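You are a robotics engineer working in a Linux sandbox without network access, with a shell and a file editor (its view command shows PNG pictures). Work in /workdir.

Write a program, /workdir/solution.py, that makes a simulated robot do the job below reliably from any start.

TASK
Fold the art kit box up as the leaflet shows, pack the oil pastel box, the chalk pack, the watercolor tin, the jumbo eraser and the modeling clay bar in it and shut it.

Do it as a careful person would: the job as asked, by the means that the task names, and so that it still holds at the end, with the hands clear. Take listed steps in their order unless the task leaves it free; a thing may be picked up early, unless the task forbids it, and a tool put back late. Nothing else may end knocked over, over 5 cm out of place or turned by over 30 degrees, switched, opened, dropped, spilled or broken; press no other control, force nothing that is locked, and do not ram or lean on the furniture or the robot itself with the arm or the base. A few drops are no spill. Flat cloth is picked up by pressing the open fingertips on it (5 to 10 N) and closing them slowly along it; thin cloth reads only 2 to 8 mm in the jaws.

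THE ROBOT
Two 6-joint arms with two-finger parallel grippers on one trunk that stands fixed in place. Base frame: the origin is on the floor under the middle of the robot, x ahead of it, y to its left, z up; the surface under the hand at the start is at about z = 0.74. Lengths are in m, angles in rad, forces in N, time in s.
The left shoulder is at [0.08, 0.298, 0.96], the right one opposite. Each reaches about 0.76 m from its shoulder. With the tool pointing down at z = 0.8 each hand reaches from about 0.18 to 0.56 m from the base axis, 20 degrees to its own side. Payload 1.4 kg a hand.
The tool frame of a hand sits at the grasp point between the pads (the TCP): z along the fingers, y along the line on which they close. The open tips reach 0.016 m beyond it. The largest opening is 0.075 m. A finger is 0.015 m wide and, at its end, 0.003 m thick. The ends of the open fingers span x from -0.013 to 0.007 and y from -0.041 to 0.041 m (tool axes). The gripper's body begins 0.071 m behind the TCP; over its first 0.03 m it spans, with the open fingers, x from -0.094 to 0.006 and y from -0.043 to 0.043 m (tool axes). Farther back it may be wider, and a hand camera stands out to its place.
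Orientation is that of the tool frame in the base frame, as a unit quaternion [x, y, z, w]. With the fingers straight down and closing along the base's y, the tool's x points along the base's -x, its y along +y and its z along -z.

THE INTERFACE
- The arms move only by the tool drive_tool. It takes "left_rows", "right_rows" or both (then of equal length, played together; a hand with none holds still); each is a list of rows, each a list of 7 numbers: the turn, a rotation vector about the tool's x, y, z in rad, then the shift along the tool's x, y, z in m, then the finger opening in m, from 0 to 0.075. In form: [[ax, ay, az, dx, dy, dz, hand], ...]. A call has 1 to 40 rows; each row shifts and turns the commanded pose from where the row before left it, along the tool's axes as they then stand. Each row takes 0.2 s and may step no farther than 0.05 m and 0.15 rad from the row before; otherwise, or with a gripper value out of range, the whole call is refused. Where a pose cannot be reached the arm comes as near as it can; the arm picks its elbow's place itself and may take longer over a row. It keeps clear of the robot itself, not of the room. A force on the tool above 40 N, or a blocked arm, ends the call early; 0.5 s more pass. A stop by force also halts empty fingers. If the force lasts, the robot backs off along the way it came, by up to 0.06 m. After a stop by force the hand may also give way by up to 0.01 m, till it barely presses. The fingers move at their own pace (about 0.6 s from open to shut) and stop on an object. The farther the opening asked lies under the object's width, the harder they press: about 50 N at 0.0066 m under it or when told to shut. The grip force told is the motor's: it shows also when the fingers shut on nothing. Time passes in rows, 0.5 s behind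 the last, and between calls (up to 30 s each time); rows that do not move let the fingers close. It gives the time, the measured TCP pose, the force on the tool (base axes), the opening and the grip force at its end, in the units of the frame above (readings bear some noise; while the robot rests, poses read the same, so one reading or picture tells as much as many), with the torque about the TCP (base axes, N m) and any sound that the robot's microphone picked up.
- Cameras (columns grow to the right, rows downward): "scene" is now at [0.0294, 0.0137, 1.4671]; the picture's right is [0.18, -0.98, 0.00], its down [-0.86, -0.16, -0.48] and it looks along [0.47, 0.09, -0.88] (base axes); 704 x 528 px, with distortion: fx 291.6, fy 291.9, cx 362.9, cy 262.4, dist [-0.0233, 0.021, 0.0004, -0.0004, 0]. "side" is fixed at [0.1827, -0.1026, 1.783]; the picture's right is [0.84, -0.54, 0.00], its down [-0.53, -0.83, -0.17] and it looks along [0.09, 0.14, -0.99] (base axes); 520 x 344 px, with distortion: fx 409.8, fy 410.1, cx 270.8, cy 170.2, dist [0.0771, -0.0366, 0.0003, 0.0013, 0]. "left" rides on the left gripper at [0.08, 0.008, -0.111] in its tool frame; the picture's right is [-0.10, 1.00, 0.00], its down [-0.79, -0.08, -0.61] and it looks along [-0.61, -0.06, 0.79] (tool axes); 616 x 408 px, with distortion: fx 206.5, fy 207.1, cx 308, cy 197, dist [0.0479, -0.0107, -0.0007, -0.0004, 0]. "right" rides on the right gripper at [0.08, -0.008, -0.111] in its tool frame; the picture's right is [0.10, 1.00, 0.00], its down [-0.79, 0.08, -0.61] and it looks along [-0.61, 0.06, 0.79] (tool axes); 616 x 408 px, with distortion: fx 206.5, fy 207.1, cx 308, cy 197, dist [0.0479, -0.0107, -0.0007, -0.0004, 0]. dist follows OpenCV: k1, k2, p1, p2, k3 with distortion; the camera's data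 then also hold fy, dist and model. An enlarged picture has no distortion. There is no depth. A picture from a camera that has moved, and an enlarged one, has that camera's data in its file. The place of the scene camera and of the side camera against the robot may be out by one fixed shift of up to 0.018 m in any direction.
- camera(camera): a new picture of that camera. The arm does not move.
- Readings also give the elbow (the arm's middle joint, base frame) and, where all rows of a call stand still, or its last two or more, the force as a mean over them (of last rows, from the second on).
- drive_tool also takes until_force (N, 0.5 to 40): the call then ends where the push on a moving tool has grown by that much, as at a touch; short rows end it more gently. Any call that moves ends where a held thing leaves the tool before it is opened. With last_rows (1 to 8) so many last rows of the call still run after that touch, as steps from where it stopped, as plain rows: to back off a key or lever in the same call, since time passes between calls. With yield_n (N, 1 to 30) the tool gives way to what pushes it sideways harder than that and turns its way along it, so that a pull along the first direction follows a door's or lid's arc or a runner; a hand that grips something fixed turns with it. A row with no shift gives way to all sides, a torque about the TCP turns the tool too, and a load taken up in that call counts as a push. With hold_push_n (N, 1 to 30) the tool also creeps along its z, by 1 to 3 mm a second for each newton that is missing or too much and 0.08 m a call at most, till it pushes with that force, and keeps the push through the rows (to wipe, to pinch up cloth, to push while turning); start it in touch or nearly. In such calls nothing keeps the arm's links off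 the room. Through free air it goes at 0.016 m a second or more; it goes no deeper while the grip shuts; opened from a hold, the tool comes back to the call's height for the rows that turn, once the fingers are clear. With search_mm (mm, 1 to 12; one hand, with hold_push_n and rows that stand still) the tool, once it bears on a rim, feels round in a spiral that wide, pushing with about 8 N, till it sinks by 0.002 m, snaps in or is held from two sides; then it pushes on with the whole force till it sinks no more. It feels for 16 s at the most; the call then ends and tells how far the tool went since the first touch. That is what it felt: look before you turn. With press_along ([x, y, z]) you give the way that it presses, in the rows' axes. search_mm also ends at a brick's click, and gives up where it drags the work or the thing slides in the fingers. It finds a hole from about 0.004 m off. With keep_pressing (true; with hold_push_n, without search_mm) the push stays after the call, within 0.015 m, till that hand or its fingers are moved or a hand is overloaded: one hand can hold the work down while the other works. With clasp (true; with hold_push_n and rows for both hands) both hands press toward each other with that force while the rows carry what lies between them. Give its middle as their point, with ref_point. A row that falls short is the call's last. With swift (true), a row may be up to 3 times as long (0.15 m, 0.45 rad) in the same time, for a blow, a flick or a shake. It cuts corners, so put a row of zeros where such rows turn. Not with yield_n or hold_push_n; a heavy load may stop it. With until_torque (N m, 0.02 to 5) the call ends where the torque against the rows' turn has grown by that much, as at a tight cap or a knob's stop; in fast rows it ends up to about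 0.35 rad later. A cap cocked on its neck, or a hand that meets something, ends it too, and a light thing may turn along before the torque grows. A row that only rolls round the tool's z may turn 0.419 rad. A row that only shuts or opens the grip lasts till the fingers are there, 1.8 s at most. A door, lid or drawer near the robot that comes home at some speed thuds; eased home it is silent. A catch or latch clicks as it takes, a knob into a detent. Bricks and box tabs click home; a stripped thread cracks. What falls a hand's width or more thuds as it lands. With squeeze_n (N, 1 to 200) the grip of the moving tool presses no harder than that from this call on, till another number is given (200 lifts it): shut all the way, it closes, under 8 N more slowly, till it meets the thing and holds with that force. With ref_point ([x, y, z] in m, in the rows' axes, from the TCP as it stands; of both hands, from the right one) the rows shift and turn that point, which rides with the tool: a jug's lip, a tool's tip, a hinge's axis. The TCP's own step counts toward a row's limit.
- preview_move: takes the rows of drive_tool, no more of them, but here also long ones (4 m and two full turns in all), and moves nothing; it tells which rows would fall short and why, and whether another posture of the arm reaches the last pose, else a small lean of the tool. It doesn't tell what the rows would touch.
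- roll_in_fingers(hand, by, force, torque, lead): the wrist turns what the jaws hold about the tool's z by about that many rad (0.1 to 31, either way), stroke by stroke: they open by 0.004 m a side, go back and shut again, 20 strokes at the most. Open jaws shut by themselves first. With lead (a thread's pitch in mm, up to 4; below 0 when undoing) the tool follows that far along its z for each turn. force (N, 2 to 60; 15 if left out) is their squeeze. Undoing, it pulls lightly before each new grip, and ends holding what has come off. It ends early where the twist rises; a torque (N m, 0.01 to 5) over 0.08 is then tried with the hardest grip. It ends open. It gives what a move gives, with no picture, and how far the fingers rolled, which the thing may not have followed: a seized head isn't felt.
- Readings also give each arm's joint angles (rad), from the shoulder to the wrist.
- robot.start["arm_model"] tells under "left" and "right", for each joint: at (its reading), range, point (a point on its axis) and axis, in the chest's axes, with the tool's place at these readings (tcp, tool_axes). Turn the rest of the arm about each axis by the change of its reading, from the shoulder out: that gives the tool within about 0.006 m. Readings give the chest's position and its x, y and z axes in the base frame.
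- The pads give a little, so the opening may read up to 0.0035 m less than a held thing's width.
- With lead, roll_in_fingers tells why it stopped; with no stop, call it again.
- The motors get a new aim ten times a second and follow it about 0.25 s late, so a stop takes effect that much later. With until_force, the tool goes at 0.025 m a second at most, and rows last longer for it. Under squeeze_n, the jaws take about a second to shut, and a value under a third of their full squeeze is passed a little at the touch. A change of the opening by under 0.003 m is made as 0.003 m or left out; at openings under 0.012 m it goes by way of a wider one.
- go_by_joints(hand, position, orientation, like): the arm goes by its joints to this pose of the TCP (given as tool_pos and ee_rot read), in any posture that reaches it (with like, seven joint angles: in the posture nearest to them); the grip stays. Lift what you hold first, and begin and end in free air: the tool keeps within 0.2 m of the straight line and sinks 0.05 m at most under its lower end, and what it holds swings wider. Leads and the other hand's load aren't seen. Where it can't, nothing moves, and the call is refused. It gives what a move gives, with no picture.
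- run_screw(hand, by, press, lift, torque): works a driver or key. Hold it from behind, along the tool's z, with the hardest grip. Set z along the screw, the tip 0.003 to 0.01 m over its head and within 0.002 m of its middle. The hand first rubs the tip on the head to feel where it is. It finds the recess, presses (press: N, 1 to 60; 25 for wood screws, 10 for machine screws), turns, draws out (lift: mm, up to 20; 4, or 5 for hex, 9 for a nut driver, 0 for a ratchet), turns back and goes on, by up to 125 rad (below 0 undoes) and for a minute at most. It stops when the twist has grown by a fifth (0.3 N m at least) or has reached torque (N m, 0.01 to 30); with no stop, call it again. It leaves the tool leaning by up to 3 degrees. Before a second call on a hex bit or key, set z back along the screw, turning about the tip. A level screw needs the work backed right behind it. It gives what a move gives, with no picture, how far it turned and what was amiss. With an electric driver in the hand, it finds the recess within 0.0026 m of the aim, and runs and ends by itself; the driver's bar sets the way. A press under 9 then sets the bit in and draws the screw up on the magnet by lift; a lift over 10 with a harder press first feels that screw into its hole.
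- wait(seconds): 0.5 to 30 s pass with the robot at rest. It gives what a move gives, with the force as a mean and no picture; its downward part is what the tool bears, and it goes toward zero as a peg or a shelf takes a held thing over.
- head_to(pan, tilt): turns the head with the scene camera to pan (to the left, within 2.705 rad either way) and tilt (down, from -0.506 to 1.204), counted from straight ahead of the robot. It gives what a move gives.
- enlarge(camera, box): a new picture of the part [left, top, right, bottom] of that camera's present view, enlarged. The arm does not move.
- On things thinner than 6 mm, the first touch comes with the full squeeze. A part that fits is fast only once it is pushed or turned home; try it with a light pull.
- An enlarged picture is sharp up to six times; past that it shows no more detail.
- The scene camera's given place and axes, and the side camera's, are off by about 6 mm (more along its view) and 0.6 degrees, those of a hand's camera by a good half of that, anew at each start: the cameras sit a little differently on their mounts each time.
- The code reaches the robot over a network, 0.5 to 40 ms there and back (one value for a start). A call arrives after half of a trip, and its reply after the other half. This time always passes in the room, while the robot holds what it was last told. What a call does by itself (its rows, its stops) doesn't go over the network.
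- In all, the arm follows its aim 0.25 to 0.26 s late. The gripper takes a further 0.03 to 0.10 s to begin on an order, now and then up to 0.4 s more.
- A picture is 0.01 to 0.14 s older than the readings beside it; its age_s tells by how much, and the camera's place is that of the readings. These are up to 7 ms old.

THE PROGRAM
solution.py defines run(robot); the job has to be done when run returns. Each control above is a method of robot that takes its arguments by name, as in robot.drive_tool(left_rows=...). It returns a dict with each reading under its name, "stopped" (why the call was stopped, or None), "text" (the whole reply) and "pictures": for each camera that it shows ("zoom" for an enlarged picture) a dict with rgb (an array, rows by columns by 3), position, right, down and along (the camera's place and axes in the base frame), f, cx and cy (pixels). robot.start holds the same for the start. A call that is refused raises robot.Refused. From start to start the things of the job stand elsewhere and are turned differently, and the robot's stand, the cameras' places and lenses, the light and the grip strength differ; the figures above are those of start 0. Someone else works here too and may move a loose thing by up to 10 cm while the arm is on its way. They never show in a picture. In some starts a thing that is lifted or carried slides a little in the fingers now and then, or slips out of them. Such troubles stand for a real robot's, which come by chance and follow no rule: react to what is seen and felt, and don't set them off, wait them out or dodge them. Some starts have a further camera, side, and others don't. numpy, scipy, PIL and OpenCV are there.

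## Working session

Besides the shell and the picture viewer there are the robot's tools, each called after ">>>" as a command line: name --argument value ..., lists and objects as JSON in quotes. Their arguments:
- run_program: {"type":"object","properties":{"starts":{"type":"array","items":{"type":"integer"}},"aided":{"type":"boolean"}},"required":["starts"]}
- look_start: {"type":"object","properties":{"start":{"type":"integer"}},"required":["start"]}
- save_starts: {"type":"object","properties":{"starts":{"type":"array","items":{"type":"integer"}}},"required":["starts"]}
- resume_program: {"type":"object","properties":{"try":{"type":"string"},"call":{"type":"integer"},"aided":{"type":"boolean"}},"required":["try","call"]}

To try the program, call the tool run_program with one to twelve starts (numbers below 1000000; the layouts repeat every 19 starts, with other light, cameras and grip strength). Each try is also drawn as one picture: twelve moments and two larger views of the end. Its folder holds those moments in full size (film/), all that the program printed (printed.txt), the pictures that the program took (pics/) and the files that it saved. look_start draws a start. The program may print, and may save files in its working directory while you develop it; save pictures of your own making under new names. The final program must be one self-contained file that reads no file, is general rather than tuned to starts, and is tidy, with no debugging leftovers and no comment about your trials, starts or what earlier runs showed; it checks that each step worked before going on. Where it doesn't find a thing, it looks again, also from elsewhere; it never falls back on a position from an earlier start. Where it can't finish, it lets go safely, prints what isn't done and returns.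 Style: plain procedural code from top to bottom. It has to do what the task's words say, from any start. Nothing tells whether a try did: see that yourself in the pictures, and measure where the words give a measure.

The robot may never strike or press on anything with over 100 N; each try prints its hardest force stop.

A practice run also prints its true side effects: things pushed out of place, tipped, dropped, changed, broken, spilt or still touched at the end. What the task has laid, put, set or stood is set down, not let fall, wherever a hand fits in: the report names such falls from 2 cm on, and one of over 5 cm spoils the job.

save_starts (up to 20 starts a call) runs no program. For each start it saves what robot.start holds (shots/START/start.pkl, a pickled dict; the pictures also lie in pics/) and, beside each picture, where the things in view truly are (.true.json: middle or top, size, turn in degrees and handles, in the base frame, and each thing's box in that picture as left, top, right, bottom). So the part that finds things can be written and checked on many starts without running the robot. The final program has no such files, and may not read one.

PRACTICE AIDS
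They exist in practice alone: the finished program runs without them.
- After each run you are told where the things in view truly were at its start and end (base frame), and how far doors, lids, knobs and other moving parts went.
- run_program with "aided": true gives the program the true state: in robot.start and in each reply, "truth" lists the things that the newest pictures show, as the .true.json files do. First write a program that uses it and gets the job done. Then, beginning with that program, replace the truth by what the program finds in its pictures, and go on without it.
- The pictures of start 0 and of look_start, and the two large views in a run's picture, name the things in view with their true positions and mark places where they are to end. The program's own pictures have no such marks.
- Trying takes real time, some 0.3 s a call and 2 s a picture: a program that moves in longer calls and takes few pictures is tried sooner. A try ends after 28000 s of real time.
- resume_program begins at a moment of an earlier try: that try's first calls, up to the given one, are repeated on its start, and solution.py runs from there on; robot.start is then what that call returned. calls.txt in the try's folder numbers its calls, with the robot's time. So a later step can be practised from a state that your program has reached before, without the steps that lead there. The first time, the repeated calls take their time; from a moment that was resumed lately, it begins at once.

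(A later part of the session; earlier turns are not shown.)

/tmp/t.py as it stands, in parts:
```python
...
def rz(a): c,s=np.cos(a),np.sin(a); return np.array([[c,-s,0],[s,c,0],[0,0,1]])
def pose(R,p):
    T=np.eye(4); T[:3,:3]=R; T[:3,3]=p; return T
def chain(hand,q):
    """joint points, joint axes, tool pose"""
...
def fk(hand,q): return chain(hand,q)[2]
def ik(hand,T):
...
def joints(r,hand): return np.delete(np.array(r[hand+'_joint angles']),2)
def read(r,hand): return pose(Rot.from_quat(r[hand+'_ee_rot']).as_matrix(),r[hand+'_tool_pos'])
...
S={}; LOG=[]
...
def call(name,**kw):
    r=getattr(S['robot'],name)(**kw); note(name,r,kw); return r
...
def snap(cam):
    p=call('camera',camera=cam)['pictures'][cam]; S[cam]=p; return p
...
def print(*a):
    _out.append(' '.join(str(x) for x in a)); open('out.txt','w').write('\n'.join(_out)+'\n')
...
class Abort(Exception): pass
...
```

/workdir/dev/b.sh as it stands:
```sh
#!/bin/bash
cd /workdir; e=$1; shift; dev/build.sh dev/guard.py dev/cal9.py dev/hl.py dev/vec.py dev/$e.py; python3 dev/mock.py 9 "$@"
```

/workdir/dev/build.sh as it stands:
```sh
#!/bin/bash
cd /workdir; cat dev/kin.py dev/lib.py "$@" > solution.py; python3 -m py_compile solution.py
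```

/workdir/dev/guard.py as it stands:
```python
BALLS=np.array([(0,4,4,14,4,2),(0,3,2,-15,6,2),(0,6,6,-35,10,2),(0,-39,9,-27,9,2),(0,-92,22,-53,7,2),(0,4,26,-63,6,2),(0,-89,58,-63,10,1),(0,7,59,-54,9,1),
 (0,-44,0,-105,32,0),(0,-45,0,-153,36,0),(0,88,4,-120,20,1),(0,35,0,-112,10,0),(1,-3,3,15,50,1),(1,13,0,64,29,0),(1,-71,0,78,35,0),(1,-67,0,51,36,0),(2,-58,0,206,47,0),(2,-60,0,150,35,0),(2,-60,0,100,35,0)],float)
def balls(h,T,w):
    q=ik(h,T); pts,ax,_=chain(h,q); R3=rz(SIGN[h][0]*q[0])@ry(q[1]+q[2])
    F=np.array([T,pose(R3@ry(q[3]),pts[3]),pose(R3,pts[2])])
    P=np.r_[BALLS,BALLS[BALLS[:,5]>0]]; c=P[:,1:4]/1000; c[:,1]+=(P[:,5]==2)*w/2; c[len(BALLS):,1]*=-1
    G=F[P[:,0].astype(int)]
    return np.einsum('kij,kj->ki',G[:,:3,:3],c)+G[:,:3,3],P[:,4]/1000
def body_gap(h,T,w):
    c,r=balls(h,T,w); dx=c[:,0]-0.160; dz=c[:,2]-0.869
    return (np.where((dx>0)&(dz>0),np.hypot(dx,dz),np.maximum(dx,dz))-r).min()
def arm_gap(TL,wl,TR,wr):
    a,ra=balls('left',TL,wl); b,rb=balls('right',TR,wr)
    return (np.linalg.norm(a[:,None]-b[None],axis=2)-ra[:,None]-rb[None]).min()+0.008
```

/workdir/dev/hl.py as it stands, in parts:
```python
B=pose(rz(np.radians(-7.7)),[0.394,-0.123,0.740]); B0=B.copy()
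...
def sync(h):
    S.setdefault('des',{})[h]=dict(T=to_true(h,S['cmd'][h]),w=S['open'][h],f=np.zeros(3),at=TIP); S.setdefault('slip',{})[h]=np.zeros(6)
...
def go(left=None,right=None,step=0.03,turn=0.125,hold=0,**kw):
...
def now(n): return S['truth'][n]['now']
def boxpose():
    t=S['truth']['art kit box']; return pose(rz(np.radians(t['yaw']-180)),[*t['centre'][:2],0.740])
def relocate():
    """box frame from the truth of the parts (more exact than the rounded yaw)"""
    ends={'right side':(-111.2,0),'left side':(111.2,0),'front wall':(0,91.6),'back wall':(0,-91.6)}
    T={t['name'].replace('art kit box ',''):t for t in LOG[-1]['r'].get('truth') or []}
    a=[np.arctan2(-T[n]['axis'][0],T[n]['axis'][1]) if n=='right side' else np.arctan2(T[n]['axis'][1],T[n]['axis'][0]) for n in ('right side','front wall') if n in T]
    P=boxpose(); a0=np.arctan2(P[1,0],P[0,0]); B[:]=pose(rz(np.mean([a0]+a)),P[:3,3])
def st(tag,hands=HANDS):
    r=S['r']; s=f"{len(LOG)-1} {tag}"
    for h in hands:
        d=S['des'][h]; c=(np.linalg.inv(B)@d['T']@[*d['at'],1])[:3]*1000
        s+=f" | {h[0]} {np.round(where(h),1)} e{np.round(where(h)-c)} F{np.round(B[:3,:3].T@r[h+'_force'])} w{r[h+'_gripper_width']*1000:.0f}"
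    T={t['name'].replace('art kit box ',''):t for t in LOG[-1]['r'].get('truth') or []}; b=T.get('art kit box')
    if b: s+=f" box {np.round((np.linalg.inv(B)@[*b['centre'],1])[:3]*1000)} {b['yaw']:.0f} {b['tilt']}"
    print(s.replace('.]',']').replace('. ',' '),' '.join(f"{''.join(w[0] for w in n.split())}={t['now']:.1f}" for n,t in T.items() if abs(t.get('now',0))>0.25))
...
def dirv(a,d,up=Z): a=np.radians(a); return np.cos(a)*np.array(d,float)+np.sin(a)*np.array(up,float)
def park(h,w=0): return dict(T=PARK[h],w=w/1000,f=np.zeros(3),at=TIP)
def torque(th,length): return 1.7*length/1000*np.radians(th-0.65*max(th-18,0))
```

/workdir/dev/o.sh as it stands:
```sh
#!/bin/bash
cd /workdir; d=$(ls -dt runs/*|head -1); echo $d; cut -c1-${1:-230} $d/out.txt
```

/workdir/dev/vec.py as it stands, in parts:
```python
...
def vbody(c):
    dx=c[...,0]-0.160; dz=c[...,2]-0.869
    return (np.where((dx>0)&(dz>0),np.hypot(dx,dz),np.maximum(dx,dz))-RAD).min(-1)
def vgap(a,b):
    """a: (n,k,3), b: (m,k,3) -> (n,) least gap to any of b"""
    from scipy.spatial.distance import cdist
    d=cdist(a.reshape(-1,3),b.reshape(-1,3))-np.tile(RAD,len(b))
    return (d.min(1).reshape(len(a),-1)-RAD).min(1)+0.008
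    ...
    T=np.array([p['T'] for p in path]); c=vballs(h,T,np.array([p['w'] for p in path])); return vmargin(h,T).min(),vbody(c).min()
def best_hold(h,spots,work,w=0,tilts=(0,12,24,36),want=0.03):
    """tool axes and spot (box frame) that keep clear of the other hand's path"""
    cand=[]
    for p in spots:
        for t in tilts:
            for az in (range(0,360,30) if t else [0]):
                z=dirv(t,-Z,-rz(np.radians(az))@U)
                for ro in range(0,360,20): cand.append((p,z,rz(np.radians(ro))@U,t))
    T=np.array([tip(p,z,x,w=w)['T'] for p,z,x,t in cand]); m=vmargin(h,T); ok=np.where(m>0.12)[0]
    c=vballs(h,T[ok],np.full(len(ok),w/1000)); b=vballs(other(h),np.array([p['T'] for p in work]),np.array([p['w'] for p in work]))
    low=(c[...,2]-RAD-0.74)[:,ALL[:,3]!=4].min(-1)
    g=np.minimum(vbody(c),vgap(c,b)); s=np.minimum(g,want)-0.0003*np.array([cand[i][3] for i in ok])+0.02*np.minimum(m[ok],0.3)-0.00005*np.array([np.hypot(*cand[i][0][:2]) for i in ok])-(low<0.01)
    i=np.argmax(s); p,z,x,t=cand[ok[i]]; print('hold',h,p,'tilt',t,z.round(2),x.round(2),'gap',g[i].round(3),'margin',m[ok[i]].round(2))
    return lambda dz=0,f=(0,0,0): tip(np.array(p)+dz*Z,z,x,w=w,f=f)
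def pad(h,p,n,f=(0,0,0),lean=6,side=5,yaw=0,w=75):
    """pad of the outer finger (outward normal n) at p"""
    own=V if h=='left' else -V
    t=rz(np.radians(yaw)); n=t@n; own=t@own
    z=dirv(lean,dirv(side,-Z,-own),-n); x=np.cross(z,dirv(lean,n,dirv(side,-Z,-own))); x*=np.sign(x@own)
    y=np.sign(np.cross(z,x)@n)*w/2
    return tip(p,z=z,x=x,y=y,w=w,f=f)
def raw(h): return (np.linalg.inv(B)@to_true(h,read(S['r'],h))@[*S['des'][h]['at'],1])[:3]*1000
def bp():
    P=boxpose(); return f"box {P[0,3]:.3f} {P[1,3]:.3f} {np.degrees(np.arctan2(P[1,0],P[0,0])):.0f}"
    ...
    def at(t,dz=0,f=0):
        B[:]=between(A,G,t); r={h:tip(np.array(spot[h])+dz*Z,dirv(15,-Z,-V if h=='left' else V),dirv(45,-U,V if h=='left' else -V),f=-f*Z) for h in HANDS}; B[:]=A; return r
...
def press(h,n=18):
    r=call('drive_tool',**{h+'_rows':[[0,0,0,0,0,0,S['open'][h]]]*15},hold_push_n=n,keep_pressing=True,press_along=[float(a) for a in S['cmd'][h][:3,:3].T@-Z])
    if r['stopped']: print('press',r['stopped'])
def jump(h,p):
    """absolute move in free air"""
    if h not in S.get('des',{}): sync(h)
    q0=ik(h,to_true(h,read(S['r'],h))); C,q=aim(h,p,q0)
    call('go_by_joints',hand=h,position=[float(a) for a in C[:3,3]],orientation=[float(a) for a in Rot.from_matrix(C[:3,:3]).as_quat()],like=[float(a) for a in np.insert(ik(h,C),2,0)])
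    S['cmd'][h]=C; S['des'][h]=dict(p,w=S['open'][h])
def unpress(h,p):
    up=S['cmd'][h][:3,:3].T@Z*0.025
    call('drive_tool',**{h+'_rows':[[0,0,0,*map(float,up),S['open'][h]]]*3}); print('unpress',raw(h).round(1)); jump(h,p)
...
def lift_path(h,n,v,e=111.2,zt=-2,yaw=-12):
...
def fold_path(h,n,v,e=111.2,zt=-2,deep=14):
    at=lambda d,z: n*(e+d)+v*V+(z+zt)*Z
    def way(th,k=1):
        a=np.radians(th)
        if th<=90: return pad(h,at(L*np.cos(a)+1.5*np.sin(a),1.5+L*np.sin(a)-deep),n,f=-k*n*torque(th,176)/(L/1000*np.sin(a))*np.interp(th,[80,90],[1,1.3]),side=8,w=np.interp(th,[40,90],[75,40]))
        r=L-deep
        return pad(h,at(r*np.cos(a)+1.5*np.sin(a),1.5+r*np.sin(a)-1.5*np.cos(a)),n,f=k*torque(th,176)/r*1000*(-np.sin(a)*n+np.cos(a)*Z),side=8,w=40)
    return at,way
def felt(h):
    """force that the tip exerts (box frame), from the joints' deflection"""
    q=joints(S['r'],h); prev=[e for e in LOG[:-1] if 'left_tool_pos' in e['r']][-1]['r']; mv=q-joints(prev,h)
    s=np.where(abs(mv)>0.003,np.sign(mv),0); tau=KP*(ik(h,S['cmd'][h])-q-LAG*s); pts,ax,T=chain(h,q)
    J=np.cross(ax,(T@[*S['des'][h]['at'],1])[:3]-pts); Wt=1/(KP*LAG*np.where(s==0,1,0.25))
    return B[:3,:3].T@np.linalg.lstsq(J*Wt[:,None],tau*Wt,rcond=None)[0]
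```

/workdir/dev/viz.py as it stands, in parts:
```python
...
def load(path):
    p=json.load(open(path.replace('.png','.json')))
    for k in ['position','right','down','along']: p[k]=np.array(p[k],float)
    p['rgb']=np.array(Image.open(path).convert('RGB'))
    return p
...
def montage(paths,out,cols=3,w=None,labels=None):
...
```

```bash
cd /workdir; sed -i 's/^def torque(th,length).*/def torque(th,length): return length\/176*(0.04+0.7*np.radians(th-0.65*max(th-18,0)))/' dev/hl.py; cat > dev/e10.py <<'EOF'
def main():
    call('head_to',pan=-0.2,tilt=1.15)
    go(park('left',0),park('right',75)); snap('side')
    v=-65; n=U; h='right'; zt=-3
    land,push,edge=lift_path(h,n,v,zt=zt); at,way=fold_path(h,n,v,zt=zt,deep=10)
    H=best_hold('left',[(u,v,3) for u in (-60,-30,0) for v in (-20,20,40)],push+[edge(45)]+[dict(way(t),T=pose(np.eye(3),B[:3,:3]@way(t)['f']*0.004)@way(t)['T']) for t in (30,60,90,120,150)])
    go(H(60),pad('right',[160,v-20,70],U,side=15))
    go(H(8),land[0]); snap('right')
    go(H(0),land[1],step=0.002); press('left',28); st('hold')
    R=lambda p,f=(0,0,0): pad(h,p,n,f=f,side=8,yaw=-12)
    def rep(t):
        f=felt(h); p=raw(h); th=now('left side')
        print(len(LOG)-1,t,p.round(1),f.round(1),th,'M',round(((p[0]-111.2)*f[2]-(p[2]-zt-1.5)*f[0])/1000,3),bp())
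    go(right=[R(at(L+3,-1),-2*Z),R(at(L,-1),-2*Z-10*n)]); rep('push')
    for th in (8,16,24,32,40):
        a=np.radians(th); go(right=R(at(0,0)+L*dirv(th,n),-11*dirv(th,n)+torque(th,176)/L*1000*dirv(th+90,n))); rep(th)
    snap('right'); go(right=[R(at(0,0)+L*dirv(25,n),-6*dirv(25,n)),R(at(0,0)+L*dirv(18,n)),pad(h,at(L+8,14),n,side=8),pad(h,at(L+8,3),n,side=8)]); rep('off')
    go(right=[pad(h,at(L,3),n,side=8),way(25)]); rep(25)
    for t in (35,45,60): go(right=way(t)); rep(t)
    def off(t): go(right=[way(t-15,0.5),way(t-40,0),pad(h,at(L*np.cos(np.radians(t-45))+8,max(3,L*np.sin(np.radians(t-45))-10)),n,side=8)]); rep('off')
    off(60); go(right=[way(t) for t in (35,45,60)]); rep(60); call('wait',seconds=15); rep(60); off(60)
    for t in (45,60,75,90): go(right=way(t)); rep(t)
    snap('right')
EOF
dev/b.sh e10 | grep -v '^[0-9]'
```

```text
hold left (-60, -20, 3) tilt 24 [ 0.35 -0.2  -0.91] [0.5  0.87 0.  ] gap 0.032 margin 0.55
mock ok 29 calls 32 s
```

>>> run_program --starts '[9]' --aided true

```text
start 9: the program ran to its end; ended at 53 s after 51 calls; force stops 1, the hardest at 40 N; side effects: art box is still touched; picture: runs/027_start9/film.png
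truly, at the start (base frame, m): art kit box middle [0.394, -0.123, 0.741], turned 172.0 degrees; oil pastel box middle [0.494, 0.243, 0.754], turned -76.0 degrees; art kit box inside top [0.394, -0.125, 0.743], turned 172.0 degrees; chalk pack middle [0.416, 0.239, 0.755], turned -80.0 degrees; watercolor tin middle [0.347, 0.213, 0.753], turned -76.0 degrees; jumbo eraser middle [0.281, 0.212, 0.754], turned -80.0 degrees; modeling clay bar middle [0.227, 0.188, 0.755], turned -76.0 degrees; art kit box right side middle [0.257, -0.105, 0.741], turned to 0.0 degrees (shut 90.0, open 0.0); art kit box right front ear middle [0.273, 0.012, 0.741], turned to -0.0 degrees (shut 90.0, open 0.0); art kit box front wall middle [0.41, -0.006, 0.741], turned to -0.0 degrees (shut 90.0, open 0.0); art kit box wall top middle [0.414, 0.024, 0.741], turned to -0.0 degrees (shut 90.0, open 0.0); supplies mat middle [0.366, 0.223, 0.742], turned -78.0 degrees; art kit box right back ear middle [0.242, -0.221, 0.741], turned to 0.0 degrees (shut 90.0, open 0.0); art kit box inner wall middle [0.418, 0.053, 0.741], turned to -0.0 degrees (shut 90.0, open 0.0); art kit box back wall middle [0.378, -0.24, 0.741], turned to -0.0 degrees (shut 90.0, open 0.0); art kit box left front ear middle [0.546, -0.025, 0.741], turned to -0.0 degrees (shut 90.0, open 0.0)
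truly, at the end (base frame, m): art kit box middle [0.357, -0.139, 0.741], turned 171.0 degrees; oil pastel box middle [0.494, 0.243, 0.754], turned -76.0 degrees; art kit box inside top [0.357, -0.14, 0.743], turned 171.0 degrees; chalk pack middle [0.416, 0.239, 0.755], turned -80.0 degrees; watercolor tin middle [0.347, 0.213, 0.753], turned -76.0 degrees; jumbo eraser middle [0.281, 0.212, 0.754], turned -80.0 degrees; modeling clay bar middle [0.227, 0.188, 0.755], turned -76.0 degrees; art kit box back wall middle [0.339, -0.256, 0.741], turned to 0.0 degrees (shut 90.0, open 0.0); art kit box right side middle [0.221, -0.118, 0.742], turned to 0.3 degrees (shut 90.0, open 0.0); art kit box left back ear middle [0.476, -0.276, 0.742], turned to 0.1 degrees (shut 90.0, open 0.0); art kit box left side middle [0.494, -0.16, 0.741], turned to 0.0 degrees (shut 90.0, open 0.0); art kit box front wall middle [0.376, -0.022, 0.742], turned to 0.2 degrees (shut 90.0, open 0.0); art kit box right back ear middle [0.203, -0.234, 0.742], turned to 0.2 degrees (shut 90.0, open 0.0); art kit box wall top middle [0.38, 0.008, 0.742], turned to -0.0 degrees (shut 90.0, open 0.0); art kit box lid middle [0.322, -0.367, 0.741], turned to -0.0 degrees (shut 90.0, open 0.0); art kit box right front ear middle [0.239, -0.001, 0.742], turned to 0.2 degrees (shut 90.0, open 0.0)
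truly, parts that move: art kit box right side turns from 90 (shut) to 0 (open) degrees: 0 at the start, 0 to 0.3 on the way, 0.3 at the end; art kit box right front ear turns from 90 (shut) to 0 (open) degrees: -0 at the start, -0 to 0.2 on the way, 0.2 at the end; art kit box front wall turns from 90 (shut) to 0 (open) degrees: -0 at the start, -0 to 0.2 on the way, 0.2 at the end; art kit box wall top turns from 90 (shut) to 0 (open) degrees: -0 at the start, -0 to -0 on the way, -0 at the end; art kit box right back ear turns from 90 (shut) to 0 (open) degrees: 0 at the start, 0 to 0.2 on the way, 0.2 at the end; art kit box inner wall turns from 90 (shut) to 0 (open) degrees: -0 at the start, -0 to -0 on the way, -0 at the end; art kit box back wall turns from 90 (shut) to 0 (open) degrees: -0 at the start, -0 to -0 on the way, 0 at the end; art kit box left front ear turns from 90 (shut) to 0 (open) degrees: -0 at the start, -0 to 0.2 on the way, 0.1 at the end
```

```bash
cd /workdir; dev/o.sh
```

```text
runs/027_start9
hold left (-60, -20, 3) tilt 24 [ 0.35 -0.2  -0.91] [0.5  0.87 0.  ] gap 0.032 margin 0.55
press stopped in row 15 (left hand): the force on the tool passed its limit at 40 N (the readings are from after the stop); the commanded pose is now the measured one
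8 hold | l [-33.2 -43.7   9.6] e[ 27 -24   7] F[-0 -1  0] w0 | r [192.5 -65.4  -1.4] e[21 -0  3] F[0 0 0] w75 box [ 22 -17   1] 176 0 ls=0.9
9 push [154.5 -73.3  -3.5] [-9.3  0.9 -2.5] 0.2 M -0.126 box 0.383 -0.141 -6
10 8 [136.7 -78.9   4. ] [-9.3  2.6  2.9] 7.6 M 0.124 box 0.367 -0.140 -8
11 16 [128.6 -81.7   7.2] [-9.2  1.9  0. ] 10.1 M 0.081 box 0.360 -0.139 -8
12 24 [ 82.  -81.2  16.9] [-4.2  0.6 -1. ] -0.3 M 0.106 box 0.357 -0.139 -9
13 32 [ 61.7 -84.6  19.9] [-2.8  0.8  0.1] -0.2 M 0.054 box 0.357 -0.139 -9
14 40 [ 52.8 -84.4  24.2] [-2.7  0.6 -0. ] -0.1 M 0.069 box 0.357 -0.139 -9
16 off [196.8 -64.   18.3] [-1.8  0.4 -5. ] -0.0 M -0.392 box 0.357 -0.139 -9
17 25 [ 64.1 -84.4   8.6] [-3.2  0.7 -1.9] -0.0 M 0.121 box 0.357 -0.139 -9
18 35 [ 72.4 -81.3  16.1] [-3.1  0.7 -0.3] -0.0 M 0.067 box 0.357 -0.139 -9
19 45 [ 74.8 -79.9  22.4] [-3.   0.7  0.7] 0.0 M 0.045 box 0.357 -0.139 -9
20 60 [ 69.4 -79.3  31.8] [-3.   0.6  0.6] 0.0 M 0.073 box 0.357 -0.139 -9
21 off [190.7 -63.9  19.3] [-3.   0.4 -1.4] 0.0 M -0.047 box 0.357 -0.139 -9
22 60 [ 70.1 -79.   31.7] [-2.4  0.4  0.3] 0.0 M 0.069 box 0.357 -0.139 -9
23 60 [ 69.5 -78.5  32.1] [-2.8  0.8  0.8] 0.0 M 0.059 box 0.357 -0.139 -9
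24 off [193.5 -63.9  19.7] [-2.2  0.5 -3.6] 0.0 M -0.25 box 0.357 -0.139 -9
25 45 [ 82.9 -76.   22.2] [-2.9  0.5 -1. ] 0.0 M 0.096 box 0.357 -0.139 -9
26 60 [ 73.3 -76.8  30.2] [-2.4  0.7 -0.3] 0.0 M 0.09 box 0.357 -0.139 -9
27 75 [ 59.8 -77.4  37.2] [-2.7 -0.1  0.7] 0.0 M 0.067 box 0.357 -0.139 -9
28 90 [ 13.3 -82.2  43.3] [-2.8  0.5  0.6] 0.0 M 0.063 box 0.357 -0.139 -9
```

```bash
cd /workdir; python3 - <<'EOF'
s=open('dev/vec.py').read()
s=s.replace("-0.0003*np.array([cand[i][3] for i in ok])","-0.3*lever")
s=s.replace("    g=np.minimum(vbody(c),vgap(c,b));","    lever=np.linalg.norm((T[ok,:3,:3]@[0.045,0,0.1823])[:,:2],axis=1)\n    g=np.minimum(vbody(c),vgap(c,b));")
s=s.replace("tilts=(0,12,24,36),want=0.03","tilts=(0,7,14,21,28),want=0.02").replace("'margin',m[ok[i]].round(2))","'margin',m[ok[i]].round(2),'lever',lever[i].round(3))")
s=s.replace("    if r['stopped']: print('press',r['stopped'])","    if r['stopped']: print('press',r['stopped']); raise Abort()")
open('dev/vec.py','w').write(s)
EOF
sed -i "s/press('left',28)/press('left',24)/; s/for u in (-60,-30,0) for v in (-20,20,40)/for u in (-80,-50,-20) for v in (-20,20,50)/" dev/e10.py; dev/b.sh e10 | grep -v '^[0-9]'
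```

```text
hold left (-80, 50, 3) tilt 21 [-0.   -0.36 -0.93] [0.17 0.98 0.  ] gap 0.022 margin 0.65 lever 0.025
call 28 {'ARMS': np.float64(0.004)}
mock ok 29 calls 32 s
```

```bash
cd /workdir; python3 - <<'EOF'
s=open('dev/vec.py').read()
s=s.replace("lever=np.linalg.norm((T[ok,:3,:3]@[0.045,0,0.1823])[:,:2],axis=1)","S['strut']=B[:3,:3]@strut; lever=np.linalg.norm(np.cross(T[ok,:3,:3]@[0.045,0,0.1823],S['strut']),axis=1)")
s=s.replace("def best_hold(h,spots,work,w=0,","def best_hold(h,spots,work,strut=-Z,w=0,").replace("S['cmd'][h][:3,:3].T@-Z])","S['cmd'][h][:3,:3].T@S['strut']])")
s=s.replace("up=S['cmd'][h][:3,:3].T@Z*0.025","up=S['cmd'][h][:3,:3].T@S['strut']*-0.025")
s+='''
def loaded(h,p):
    """the pose that is commanded for waypoint p"""
    q=ik(h,p['T']); pts,ax,M=chain(h,q); tq=np.cross(ax,(M@[*p['at'],1])[:3]-pts)@p['f']
    return dict(p,T=fk(h,q+tq*(1/KP+FLEX)))
'''
open('dev/vec.py','w').write(s)
s=open('dev/e10.py').read()
a=s.index("    H=best_hold"); b=s.index("\n",a)
s=s[:a]+"    H=best_hold('left',[(u,v,3) for u in (-80,-50,-20) for v in (-40,-20)],[loaded(h,p) for p in push+[edge(45)]+[way(t) for t in (30,60,90)]],dirv(13,-Z,U))"+s[b:]
s=s.replace("v=-65","v=-50")
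open('dev/e10.py','w').write(s)
EOF
dev/b.sh e10 | grep -v '^[0-9]'
```

```text
hold left (-80, -40, 3) tilt 14 [ 0.12 -0.21 -0.97] [0.5  0.87 0.  ] gap 0.018 margin 0.42 lever 0.003
call 14 {'ARMS': np.float64(0.006)}
mock ok 29 calls 32 s
```

>>> run_program --starts '[9]' --aided true

```text
start 9: the program ran to its end; ended at 52 s after 51 calls; force stops 1, the hardest at 40 N; side effects: art box is still touched; art box left side is still touched; picture: runs/028_start9/film.png
truly, at the start (base frame, m): art kit box middle [0.394, -0.123, 0.741], turned 172.0 degrees; oil pastel box middle [0.494, 0.243, 0.754], turned -76.0 degrees; art kit box inside top [0.394, -0.125, 0.743], turned 172.0 degrees; chalk pack middle [0.416, 0.239, 0.755], turned -80.0 degrees; watercolor tin middle [0.347, 0.213, 0.753], turned -76.0 degrees; jumbo eraser middle [0.281, 0.212, 0.754], turned -80.0 degrees; modeling clay bar middle [0.227, 0.188, 0.755], turned -76.0 degrees; art kit box right side middle [0.257, -0.105, 0.741], turned to 0.0 degrees (shut 90.0, open 0.0); art kit box right front ear middle [0.273, 0.012, 0.741], turned to -0.0 degrees (shut 90.0, open 0.0); art kit box front wall middle [0.41, -0.006, 0.741], turned to -0.0 degrees (shut 90.0, open 0.0); art kit box wall top middle [0.414, 0.024, 0.741], turned to -0.0 degrees (shut 90.0, open 0.0); supplies mat middle [0.366, 0.223, 0.742], turned -78.0 degrees; art kit box right back ear middle [0.242, -0.221, 0.741], turned to 0.0 degrees (shut 90.0, open 0.0); art kit box inner wall middle [0.418, 0.053, 0.741], turned to -0.0 degrees (shut 90.0, open 0.0); art kit box back wall middle [0.378, -0.24, 0.741], turned to -0.0 degrees (shut 90.0, open 0.0); art kit box left front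 ear middle [0.546, -0.025, 0.741], turned to -0.0 degrees (shut 90.0, open 0.0)
truly, at the end (base frame, m): art kit box middle [0.285, -0.127, 0.742], turned 171.0 degrees; oil pastel box middle [0.494, 0.243, 0.754], turned -76.0 degrees; art kit box inside top [0.285, -0.128, 0.743], turned 171.0 degrees; chalk pack middle [0.416, 0.239, 0.755], turned -80.0 degrees; watercolor tin middle [0.347, 0.213, 0.753], turned -76.0 degrees; jumbo eraser middle [0.281, 0.212, 0.754], turned -80.0 degrees; modeling clay bar middle [0.227, 0.188, 0.755], turned -76.0 degrees; art kit box left side middle [0.394, -0.144, 0.768], turned to 92.7 degrees (shut 90.0, open 0.0); art kit box left back ear middle [0.376, -0.26, 0.768], turned to 0.0 degrees (shut 90.0, open 0.0); art kit box back wall middle [0.267, -0.244, 0.742], turned to -0.0 degrees (shut 90.0, open 0.0); art kit box front wall middle [0.303, -0.01, 0.742], turned to -0.0 degrees (shut 90.0, open 0.0); art kit box left front ear middle [0.412, -0.027, 0.768], turned to -0.0 degrees (shut 90.0, open 0.0); art kit box right side middle [0.148, -0.106, 0.742], turned to 0.8 degrees (shut 90.0, open 0.0); art kit box wall top middle [0.307, 0.02, 0.742], turned to 0.0 degrees (shut 90.0, open 0.0); art kit box right back ear middle [0.131, -0.222, 0.742], turned to 0.1 degrees (shut 90.0, open 0.0); art kit box left lid wing middle [0.375, -0.378, 0.742], turned to 0.0 degrees (shut 90.0, open 0.0)
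truly, parts that move: art kit box right side turns from 90 (shut) to 0 (open) degrees: 0 at the start, 0 to 4.2 on the way, 0.8 at the end; art kit box right front ear turns from 90 (shut) to 0 (open) degrees: -0 at the start, -0 to -0 on the way, 0 at the end; art kit box front wall turns from 90 (shut) to 0 (open) degrees: -0 at the start, -0 to 0.3 on the way, -0 at the end; art kit box wall top turns from 90 (shut) to 0 (open) degrees: -0 at the start, -0 to -0 on the way, 0 at the end; art kit box right back ear turns from 90 (shut) to 0 (open) degrees: 0 at the start, 0 to 0.1 on the way, 0.1 at the end; art kit box inner wall turns from 90 (shut) to 0 (open) degrees: -0 at the start, -0 to -0 on the way, -0 at the end; art kit box back wall turns from 90 (shut) to 0 (open) degrees: -0 at the start, -0.1 to 1.3 on the way, -0 at the end; art kit box left front ear turns from 90 (shut) to 0 (open) degrees: -0 at the start, -0 to -0 on the way, -0 at the end
```

```bash
cd /workdir; dev/o.sh
```

```text
runs/028_start9
hold left (-80, -40, 3) tilt 14 [ 0.12 -0.21 -0.97] [0.5  0.87 0.  ] gap 0.018 margin 0.42 lever 0.003
8 hold | l [-70.3 -47.4   3.2] e[10 -7  0] F[-8  6 20] w0 | r [173.3 -50.2  -4 ] e[ 1 -0  0] F[-1 -0  3] w75 box [ 8 -7  1] 173 0 
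9 push [167.  -50.8  -4.2] [-11.9   0.1   0.4] 0.0 M -0.01 box 0.401 -0.131 -7
10 8 [166.4 -51.    1.6] [-13.2   0.    3.3] 6.2 M 0.222 box 0.401 -0.131 -7
11 16 [165.2 -51.3   9.2] [-13.9   0.4   3.8] 14.5 M 0.352 box 0.401 -0.131 -7
12 24 [163.2 -51.3  14.6] [-13.9   0.3   1.8] 21.1 M 0.318 box 0.401 -0.131 -7
13 32 [157.  -51.7  26.3] [-13.6   0.4  -0.9] 35.7 M 0.336 box 0.401 -0.131 -7
14 40 [146.  -52.4  37.7] [-12.4   0.1  -4.3] 53.6 M 0.334 box 0.401 -0.131 -7
16 off [173.2 -52.7   0. ] [ 0.3  0.6 -2.6] 20.6 M -0.161 box 0.404 -0.134 -7
17 25 [136.9 -52.3  27. ] [-10.   -0.5  -6.2] 68.5 M 0.125 box 0.405 -0.135 -7
18 35 [112.2 -54.3  23.4] [-6.4 -0.5 -3.9] 110.5 M 0.155 box 0.405 -0.135 -7
19 45 [107.2 -54.5  22.2] [-6.3 -0.1 -0.9] 122.3 M 0.152 box 0.405 -0.135 -7
20 60 [ 99.3 -55.2  24.6] [-6.2 -0.   1.7] 132.3 M 0.143 box 0.405 -0.135 -7
21 off [166.7 -50.9   0.9] [-0.7  0.   1.4] 66.7 M 0.08 box 0.405 -0.135 -7
22 60 [122.7 -56.8  15.4] [-9.5  0.1  6.8] 79.9 M 0.239 box 0.407 -0.138 -7
23 60 [122.5 -57.3  16.3] [-9.6  1.   6.9] 79.8 M 0.25 box 0.407 -0.138 -7
   ! stopped in row 3 (left hand): the force on the tool passed its limit at 40 N (the readings are from after the stop); the commanded pose is now the measured one ['stopped in row 3 (left hand): the force on the tool passed its 
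24 off [ 98.6 -56.7  18.6] [-0.4  0.5  0.5] 71.6 M 0.003 box 0.404 -0.137 -7
25 45 [ 56.5 -63.9  27.3] [ 0.8 -0.4 -1.8] 70.2 M 0.078 box 0.327 -0.132 -7
26 60 [ 42.9 -63.5  28.5] [ 0.9 -0.4  0.2] 69.2 M -0.041 box 0.312 -0.130 -7
27 75 [ 36.  -62.5  33.8] [ 0.5 -0.3 -0.1] 73.4 M -0.011 box 0.306 -0.129 -7
28 90 [  1.  -66.1  41.7] [-1.1 -0.1 -1.2] 92.9 M 0.174 box 0.285 -0.127 -9
```

```bash
cd /workdir; python3 - <<'EOF'
import pickle
log=pickle.load(open('runs/028_start9/log.pkl','rb'))
for i,e in enumerate(log[7:26],7):
    r=e['r']
    if 'left_force' in r: print(i,e['name'],r['time'],r['left_force'],r['left_tool_pos'],r['right_force'],r['right_gripper_width'])
print(log[24]['r']['text'][:900])
EOF
cat runs/028_start9/calls.txt | cut -c1-100 | sed -n '1,3p;36,46p'; ls runs/028_start9/pics | tail -5; python3 - <<'EOF'
import sys; sys.path.insert(0,'/workdir/dev')
from viz import *
import glob
montage(sorted(glob.glob('/workdir/runs/028_start9/pics/*right.png'))[-2:],'/tmp/m.png',cols=2)
EOF
```

```text
7 drive_tool 12.7 [1.0, -1.1, 3.3] [0.3055, -0.1532, 0.7657] [-1.6, 0.2, 4.6] 0.0748
8 drive_tool 16.2 [-7.3, 6.7, 20.5] [0.314, -0.1611, 0.7627] [-1.2, 0.0, 3.1] 0.0751
9 drive_tool 17.5 [-7.6, 6.8, 22.4] [0.3138, -0.1612, 0.7627] [19.2, -1.9, -0.5] 0.0751
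10 drive_tool 18.3 [-8.4, 8.7, 23.0] [0.3137, -0.1613, 0.7627] [14.2, -2.0, -3.6] 0.0751
11 drive_tool 19.1 [-9.9, 11.5, 24.3] [0.3137, -0.1612, 0.7626] [16.6, -2.4, -3.1] 0.0751
12 drive_tool 19.8 [-8.5, 10.0, 23.6] [0.3136, -0.1613, 0.7626] [16.6, -1.7, -2.4] 0.0751
13 drive_tool 20.6 [-8.3, 8.7, 22.6] [0.3136, -0.1614, 0.7625] [17.7, -2.4, 1.3] 0.0751
14 drive_tool 21.3 [-10.1, 13.0, 25.1] [0.3137, -0.1615, 0.7624] [14.4, -1.6, 6.1] 0.0751
16 drive_tool 23.3 [-9.2, 10.5, 24.9] [0.3164, -0.1642, 0.7622] [0.0, 0.5, 0.8] 0.0751
17 drive_tool 24.8 [-8.9, 10.2, 23.8] [0.3175, -0.1656, 0.7621] [7.4, -0.5, 7.0] 0.0751
18 drive_tool 25.5 [-8.7, 10.2, 23.3] [0.3175, -0.1657, 0.7621] [11.2, 0.8, 2.3] 0.0751
19 drive_tool 26.8 [-8.6, 9.6, 24.0] [0.3175, -0.1657, 0.7621] [8.6, -0.4, 0.8] 0.0714
20 drive_tool 27.5 [-8.5, 9.1, 22.8] [0.3175, -0.1657, 0.7621] [9.0, 0.1, -1.1] 0.0609
21 drive_tool 29.1 [-9.1, 9.1, 23.3] [0.3177, -0.1659, 0.7621] [-11.2, -1.6, 1.3] 0.0751
22 drive_tool 30.7 [-8.0, 9.9, 25.9] [0.319, -0.168, 0.7641] [14.5, -1.5, -6.5] 0.0622
23 wait 46.2 [-8.5, 9.4, 24.4] [0.3189, -0.1682, 0.7643] [12.8, -1.9, -5.7] 0.0622
24 drive_tool 47.1 [0.1, -1.2, -0.2] [0.3206, -0.1658, 0.7678] [4.2, -0.2, -0.7] 0.0721
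25 drive_tool 48.3 [-1.3, 0.9, 0.0] [0.3202, -0.1674, 0.7679] [1.9, 0.1, -0.7] 0.0721
time: 47.1
left_tool_pos: [0.3206, -0.1658, 0.7678]
left_ee_rot: [0.894, 0.425, 0.025, 0.137]
left_force: [0.1, -1.2, -0.2]
left_moment: [0.03, -0.05, -0.01]
left_gripper_width: 0.0
left_grasp_force: 0.1
left_joint angles: [1.152, 1.054, 0.0, 1.115, 0.698, 1.627, -1.11]
left_elbow: [0.161, 0.0721, 1.0899]
right_tool_pos: [0.4855, -0.1968, 0.7782]
right_ee_rot: [-0.65, 0.752, 0.109, -0.006]
right_force: [4.2, -0.2, -0.7]
right_moment: [-0.02, -0.02, 0.02]
right_gripper_width: 0.0721
right_grasp_force: 0.3
right_joint angles: [0.257, 1.002, 0.0, 1.14, 1.108, 1.381, -1.178]
right_elbow: [0.295, -0.2378, 1.1019]
right joints allow a turn about the tool's z of: [3.316, -0.873]
chest position: [0.0001, 0.0, 0.96]
chest axes: [[1.0, 0.0, 0.0], [0.0, 1.0, 0.0], [0.0, 0.0, 1.0]]
head pan, tilt: [-0.201, 1.15]
stops so far: 1, the hardest at 40 N
stopped in row 3 (left hand): the force on the tool
1 1.2 s head_to
2 1.2 s preview_move
3 4.9 s drive_tool
36 27.5 s preview_move
37 29.1 s drive_tool
38 29.1 s preview_move
39 30.7 s drive_tool
40 46.2 s wait
41 46.2 s preview_move
42 47.1 s drive_tool
43 47.1 s preview_move
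44 48.3 s drive_tool
45 48.3 s preview_move
46 49.5 s drive_tool
011_right.png
028_right.json
028_right.png
058_right.json
058_right.png
```

View /tmp/m.png

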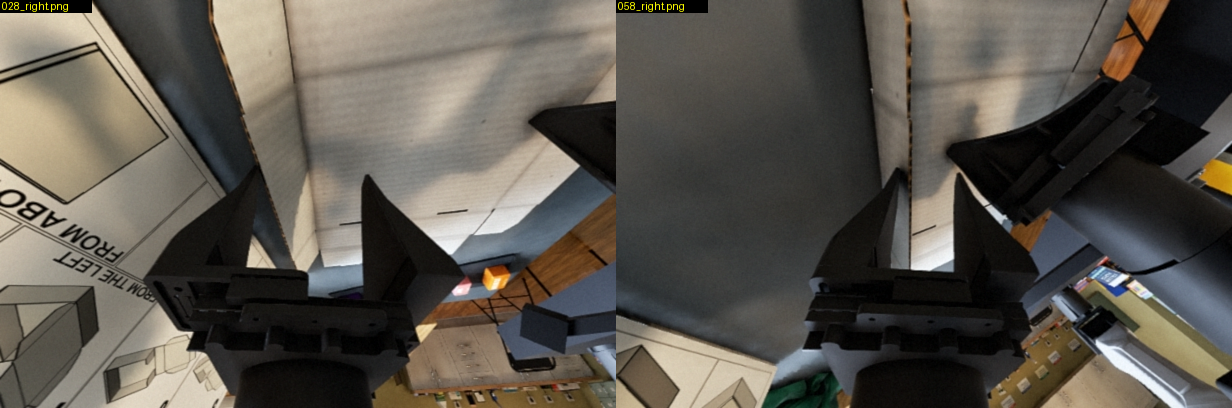

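```bash
cd /workdir; cat > dev/e12.py <<'EOF'
def main():
    h='right'; n=U; v=-50; zt=-3
    snap('side'); snap('right'); B[:]=pose(rz(np.radians(-7)),[0.405,-0.135,0.74]); sync('left'); sync(h)
    R=lambda d,z,f=(0,0,0),w=20: pad(h,[111.2+d,v,z+zt],n,f=f,side=8,lean=8,w=w)
    call('drive_tool',right_rows=[[0,0,0,0,0,-0.035,0.075]]*2); jump(h,R(40,75,w=75)); go(right=R(32,70)); go(right=R(30,42))
    def rep(t):
        f=felt(h); p=raw(h); th=now('left side'); hinge=(np.linalg.inv(B)@boxpose())[0,3]*1000+111.2; d=p[0]-hinge; z=p[2]-zt-1.5
        q=joints(S['r'],h); dq=np.degrees(ik(h,S['cmd'][h])-q)
        print(t,th,'r',round(np.hypot(d,z),1),'ang',round(np.degrees(np.arctan2(z,d))),f.round(1),'M',round((d*f[2]-z*f[0])/1000,3),dq[1:4].round(1),bp()); return th
    th=67; F=0
    for i in range(15):
        t=min(th+6,175); F=[1,2,3,4,4.5,5,5,5.5,5.5,6,6.5,7,8,10,13][i]; a=np.radians(t)
        r=go(right=R(42*np.cos(a)+1.5*np.sin(a),1.5+42*np.sin(a)-1.5*np.cos(a),f=F*dirv(t+90,n)),step=0.006); th=rep(F)
        if r['stopped']: return
    snap('right'); call('wait',seconds=10); rep('wait')
    go(right=[R(42*np.cos(np.radians(t)),1.5+42*np.sin(np.radians(t))) for t in np.arange(th-10,70,-12)]+[R(25,42)],step=0.01); rep('off')
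    call('wait',seconds=10); rep('wait')
EOF
dev/b.sh e12 runs/028_start9 21| grep -v '^[0-9]'
```

```text
call 21 {'right LIMIT': (array([ 0.2557,  1.0862,  0.9217,  1.5995,  1.2811, -1.1725]), array([ 0.4213, -0.1966,  0.8224]))}
call 24 {'right LIMIT': (array([ 0.2418,  1.1197,  0.8716,  1.5443,  1.3024, -1.1971]), array([ 0.4441, -0.2005,  0.8096]))}
mock ok 25 calls 14 s
```

>>> resume_program --try "runs/028_start9" --call 37 --aided true

```text
start 9: the program ran to its end; ended at 43 s after 37 calls; force stops 0; side effects: art box is still touched; picture: runs/029_start9/film.png
truly, at the start (base frame, m): art kit box middle [0.394, -0.123, 0.741], turned 172.0 degrees; oil pastel box middle [0.494, 0.243, 0.754], turned -76.0 degrees; art kit box inside top [0.394, -0.125, 0.743], turned 172.0 degrees; chalk pack middle [0.416, 0.239, 0.755], turned -80.0 degrees; watercolor tin middle [0.347, 0.213, 0.753], turned -76.0 degrees; jumbo eraser middle [0.281, 0.212, 0.754], turned -80.0 degrees; modeling clay bar middle [0.227, 0.188, 0.755], turned -76.0 degrees; art kit box right side middle [0.257, -0.105, 0.741], turned to 0.0 degrees (shut 90.0, open 0.0); art kit box right front ear middle [0.273, 0.012, 0.741], turned to -0.0 degrees (shut 90.0, open 0.0); art kit box front wall middle [0.41, -0.006, 0.741], turned to -0.0 degrees (shut 90.0, open 0.0); art kit box wall top middle [0.414, 0.024, 0.741], turned to -0.0 degrees (shut 90.0, open 0.0); supplies mat middle [0.366, 0.223, 0.742], turned -78.0 degrees; art kit box right back ear middle [0.242, -0.221, 0.741], turned to 0.0 degrees (shut 90.0, open 0.0); art kit box inner wall middle [0.418, 0.053, 0.741], turned to -0.0 degrees (shut 90.0, open 0.0); art kit box back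 wall middle [0.378, -0.24, 0.741], turned to -0.0 degrees (shut 90.0, open 0.0); art kit box left front ear middle [0.546, -0.025, 0.741], turned to -0.0 degrees (shut 90.0, open 0.0)
truly, at the end (base frame, m): art kit box middle [0.414, -0.145, 0.741], turned 173.0 degrees; oil pastel box middle [0.494, 0.243, 0.754], turned -76.0 degrees; art kit box inside top [0.414, -0.146, 0.743], turned 173.0 degrees; chalk pack middle [0.416, 0.239, 0.755], turned -80.0 degrees; watercolor tin middle [0.347, 0.213, 0.753], turned -76.0 degrees; jumbo eraser middle [0.281, 0.212, 0.754], turned -80.0 degrees; modeling clay bar middle [0.227, 0.188, 0.755], turned -76.0 degrees; art kit box right side middle [0.277, -0.129, 0.742], turned to 0.2 degrees (shut 90.0, open 0.0); art kit box right back ear middle [0.264, -0.246, 0.742], turned to 0.1 degrees (shut 90.0, open 0.0); art kit box left side middle [0.535, -0.159, 0.766], turned to 66.7 degrees (shut 90.0, open 0.0); art kit box back wall middle [0.401, -0.262, 0.741], turned to 0.1 degrees (shut 90.0, open 0.0); art kit box left back ear middle [0.522, -0.276, 0.766], turned to 0.0 degrees (shut 90.0, open 0.0); art kit box right front ear middle [0.291, -0.012, 0.742], turned to -0.0 degrees (shut 90.0, open 0.0); art kit box front wall middle [0.428, -0.027, 0.742], turned to 0.1 degrees (shut 90.0, open 0.0); art kit box left front ear middle [0.549, -0.042, 0.766], turned to -0.0 degrees (shut 90.0, open 0.0); art kit box wall top middle [0.431, 0.002, 0.742], turned to -0.0 degrees (shut 90.0, open 0.0)
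truly, parts that move: art kit box right side turns from 90 (shut) to 0 (open) degrees: 0 at the start, 0 to 0.2 on the way, 0.2 at the end; art kit box right front ear turns from 90 (shut) to 0 (open) degrees: -0 at the start, -0 to -0 on the way, -0 at the end; art kit box front wall turns from 90 (shut) to 0 (open) degrees: -0 at the start, -0 to 0.1 on the way, 0.1 at the end; art kit box wall top turns from 90 (shut) to 0 (open) degrees: -0 at the start, -0 to -0 on the way, -0 at the end; art kit box right back ear turns from 90 (shut) to 0 (open) degrees: 0 at the start, 0 to 0.1 on the way, 0.1 at the end; art kit box inner wall turns from 90 (shut) to 0 (open) degrees: -0 at the start, -0 to -0 on the way, -0 at the end; art kit box back wall turns from 90 (shut) to 0 (open) degrees: -0 at the start, -0 to 0.1 on the way, 0.1 at the end; art kit box left front ear turns from 90 (shut) to 0 (open) degrees: -0 at the start, -0 to -0 on the way, -0 at the end
```

```bash
cd /workdir; dev/o.sh
```

```text
runs/029_start9
1 66.9 r 50.5 ang 72 [-2.1  0.  -1.6] M 0.075 [0.1 1.1 2.3] box 0.413 -0.144 -7
2 66.7 r 47.0 ang 98 [0.4 0.1 1.1] M -0.027 [ 0.3  0.3 -0. ] box 0.413 -0.144 -7
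3 66.7 r 49.8 ang 106 [ 0.1 -0.2 -1.1] M 0.013 [ 0.7 -0.   0.2] box 0.413 -0.144 -7
4 66.7 r 52.1 ang 113 [0.2 0.7 2.9] M -0.07 [ 0.7 -0.   0.7] box 0.413 -0.144 -7
4.5 66.7 r 54.2 ang 119 [ 0.2 -0.2 -1.1] M 0.021 [ 0.3  0.2 -0.1] box 0.413 -0.144 -7
5 66.7 r 55.7 ang 121 [-0.2 -0.2 -1.4] M 0.05 [0.5 0.2 0.3] box 0.413 -0.144 -7
5 66.7 r 55.6 ang 121 [-0.7  0.2 -1.2] M 0.065 [0.5 0.2 0.3] box 0.413 -0.144 -7
5.5 66.7 r 59.2 ang 125 [-0.4  0.2 -1.7] M 0.076 [0.4 0.3 0.3] box 0.414 -0.144 -7
5.5 66.7 r 59.2 ang 125 [-0.7  0.2 -1.2] M 0.073 [0.4 0.3 0.3] box 0.414 -0.144 -7
6 66.7 r 62.3 ang 129 [0.4 0.7 1.5] M -0.081 [0.4 0.2 0.1] box 0.414 -0.144 -7
6.5 66.7 r 64.6 ang 133 [1.3 0.4 4.8] M -0.271 [ 0.5 -0.4  0.6] box 0.414 -0.144 -7
7 66.7 r 68.3 ang 134 [-0.6 -0.3 -2.7] M 0.156 [ 0.4 -0.1  0.2] box 0.414 -0.145 -7
8 66.7 r 74.3 ang 137 [-0.2 -0.2 -1.1] M 0.067 [0.3 0.1 0.3] box 0.414 -0.145 -7
10 66.7 r 87.9 ang 141 [-0.1 -0.1 -0.6] M 0.048 [0.4 0.4 0.2] box 0.414 -0.145 -7
PREVIEW 21 right hand would fall short: row 1 (row 1: joint 4 at its end (1 is at the shoulder); short by 0.014 m and 0.07 rad; no clear posture reaches the last pose from here; it does with the tool turned by [-0.052, -0.262, -0.
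```

```bash
cd /workdir; python3 - <<'EOF'
s=open('dev/e12.py').read()
s=s.replace("    call('drive_tool',right_rows=[[0,0,0,0,0,-0.035,0.075]]*2); jump(h,R(40,75,w=75)); go(right=R(32,70)); go(right=R(30,42))\n",
"""    call('drive_tool',right_rows=[[0,0,0,0,0,-0.035,0.075]]*2); jump(h,R(40,75,w=75))
    H=best_hold('left',[(u,v,3) for u in (-80,-50) for v in (-20,0)],[loaded(h,R(d,z,-6*n)) for d,z in ((20,42),(-20,35),(-35,20))]); unpress('left',H(20)); snap('side'); relocate()
    go(H(6)); go(H(-1),step=0.002); go(H(0,-18*Z)); st('hold'); relocate()
    go(right=R(32,70)); go(right=R(30,42))
""")
s=s.replace("lean=8,w=w","lean=3,w=w").replace("[1,2,3,4,4.5,5,5,5.5,5.5,6,6.5,7,8,10,13]","[0,1,2,3,3.5,4,4.5,5,5.5,5.5,6,6.5,7,8,10,12]").replace("range(15)","range(16)")
open('dev/e12.py','w').write(s)
EOF
dev/b.sh e12 runs/028_start9 21| grep -v '^[0-9]'
```

```text
hold left (-80, 0, 3) tilt 14 [-0.12 -0.21 -0.97] [0.5  0.87 0.  ] gap 0.017 margin 0.32 lever 0.0
mock ok 32 calls 20 s
```

>>> resume_program --try "runs/028_start9" --call 37 --aided true

```text
start 9: the program ran to its end; ended at 51 s after 48 calls; force stops 0; side effects: art box is still touched; art box left side is still touched; picture: runs/030_start9/film.png
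truly, at the start (base frame, m): art kit box middle [0.394, -0.123, 0.741], turned 172.0 degrees; oil pastel box middle [0.494, 0.243, 0.754], turned -76.0 degrees; art kit box inside top [0.394, -0.125, 0.743], turned 172.0 degrees; chalk pack middle [0.416, 0.239, 0.755], turned -80.0 degrees; watercolor tin middle [0.347, 0.213, 0.753], turned -76.0 degrees; jumbo eraser middle [0.281, 0.212, 0.754], turned -80.0 degrees; modeling clay bar middle [0.227, 0.188, 0.755], turned -76.0 degrees; art kit box right side middle [0.257, -0.105, 0.741], turned to 0.0 degrees (shut 90.0, open 0.0); art kit box right front ear middle [0.273, 0.012, 0.741], turned to -0.0 degrees (shut 90.0, open 0.0); art kit box front wall middle [0.41, -0.006, 0.741], turned to -0.0 degrees (shut 90.0, open 0.0); art kit box wall top middle [0.414, 0.024, 0.741], turned to -0.0 degrees (shut 90.0, open 0.0); supplies mat middle [0.366, 0.223, 0.742], turned -78.0 degrees; art kit box right back ear middle [0.242, -0.221, 0.741], turned to 0.0 degrees (shut 90.0, open 0.0); art kit box inner wall middle [0.418, 0.053, 0.741], turned to -0.0 degrees (shut 90.0, open 0.0); art kit box back wall middle [0.378, -0.24, 0.741], turned to -0.0 degrees (shut 90.0, open 0.0); art kit box left front ear middle [0.546, -0.025, 0.741], turned to -0.0 degrees (shut 90.0, open 0.0)
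truly, at the end (base frame, m): art kit box middle [0.411, -0.138, 0.741], turned 173.0 degrees; oil pastel box middle [0.494, 0.243, 0.754], turned -76.0 degrees; art kit box inside top [0.41, -0.139, 0.743], turned 173.0 degrees; chalk pack middle [0.416, 0.239, 0.755], turned -80.0 degrees; watercolor tin middle [0.347, 0.213, 0.753], turned -76.0 degrees; modeling clay bar middle [0.227, 0.188, 0.755], turned -76.0 degrees; art kit box right side middle [0.273, -0.121, 0.742], turned to 0.1 degrees (shut 90.0, open 0.0); art kit box left side middle [0.501, -0.149, 0.758], turned to 140.7 degrees (shut 90.0, open 0.0); art kit box left back ear middle [0.49, -0.265, 0.763], turned to -11.6 degrees (shut 90.0, open 0.0); art kit box back wall middle [0.396, -0.255, 0.741], turned to 0.1 degrees (shut 90.0, open 0.0); art kit box right front ear middle [0.288, -0.004, 0.742], turned to -0.0 degrees (shut 90.0, open 0.0); art kit box right back ear middle [0.259, -0.237, 0.742], turned to 0.1 degrees (shut 90.0, open 0.0); art kit box front wall middle [0.425, -0.02, 0.742], turned to 0.1 degrees (shut 90.0, open 0.0); art kit box wall top middle [0.429, 0.009, 0.742], turned to -0.0 degrees (shut 90.0, open 0.0); art kit box left front ear middle [0.519, -0.033, 0.763], turned to -11.7 degrees (shut 90.0, open 0.0); art kit box inner wall middle [0.432, 0.039, 0.742], turned to -0.0 degrees (shut 90.0, open 0.0)
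truly, parts that move: art kit box right side turns from 90 (shut) to 0 (open) degrees: 0 at the start, 0 to 0.1 on the way, 0.1 at the end; art kit box right front ear turns from 90 (shut) to 0 (open) degrees: -0 at the start, -0 to -0 on the way, -0 at the end; art kit box front wall turns from 90 (shut) to 0 (open) degrees: -0 at the start, -0 to 0.1 on the way, 0.1 at the end; art kit box wall top turns from 90 (shut) to 0 (open) degrees: -0 at the start, -0 to -0 on the way, -0 at the end; art kit box right back ear turns from 90 (shut) to 0 (open) degrees: 0 at the start, 0 to 0.1 on the way, 0.1 at the end; art kit box inner wall turns from 90 (shut) to 0 (open) degrees: -0 at the start, -0 to -0 on the way, -0 at the end; art kit box back wall turns from 90 (shut) to 0 (open) degrees: -0 at the start, -0 to 0.1 on the way, 0.1 at the end; art kit box left front ear turns from 90 (shut) to 0 (open) degrees: -0 at the start, -11.7 to -0 on the way, -11.7 at the end
```

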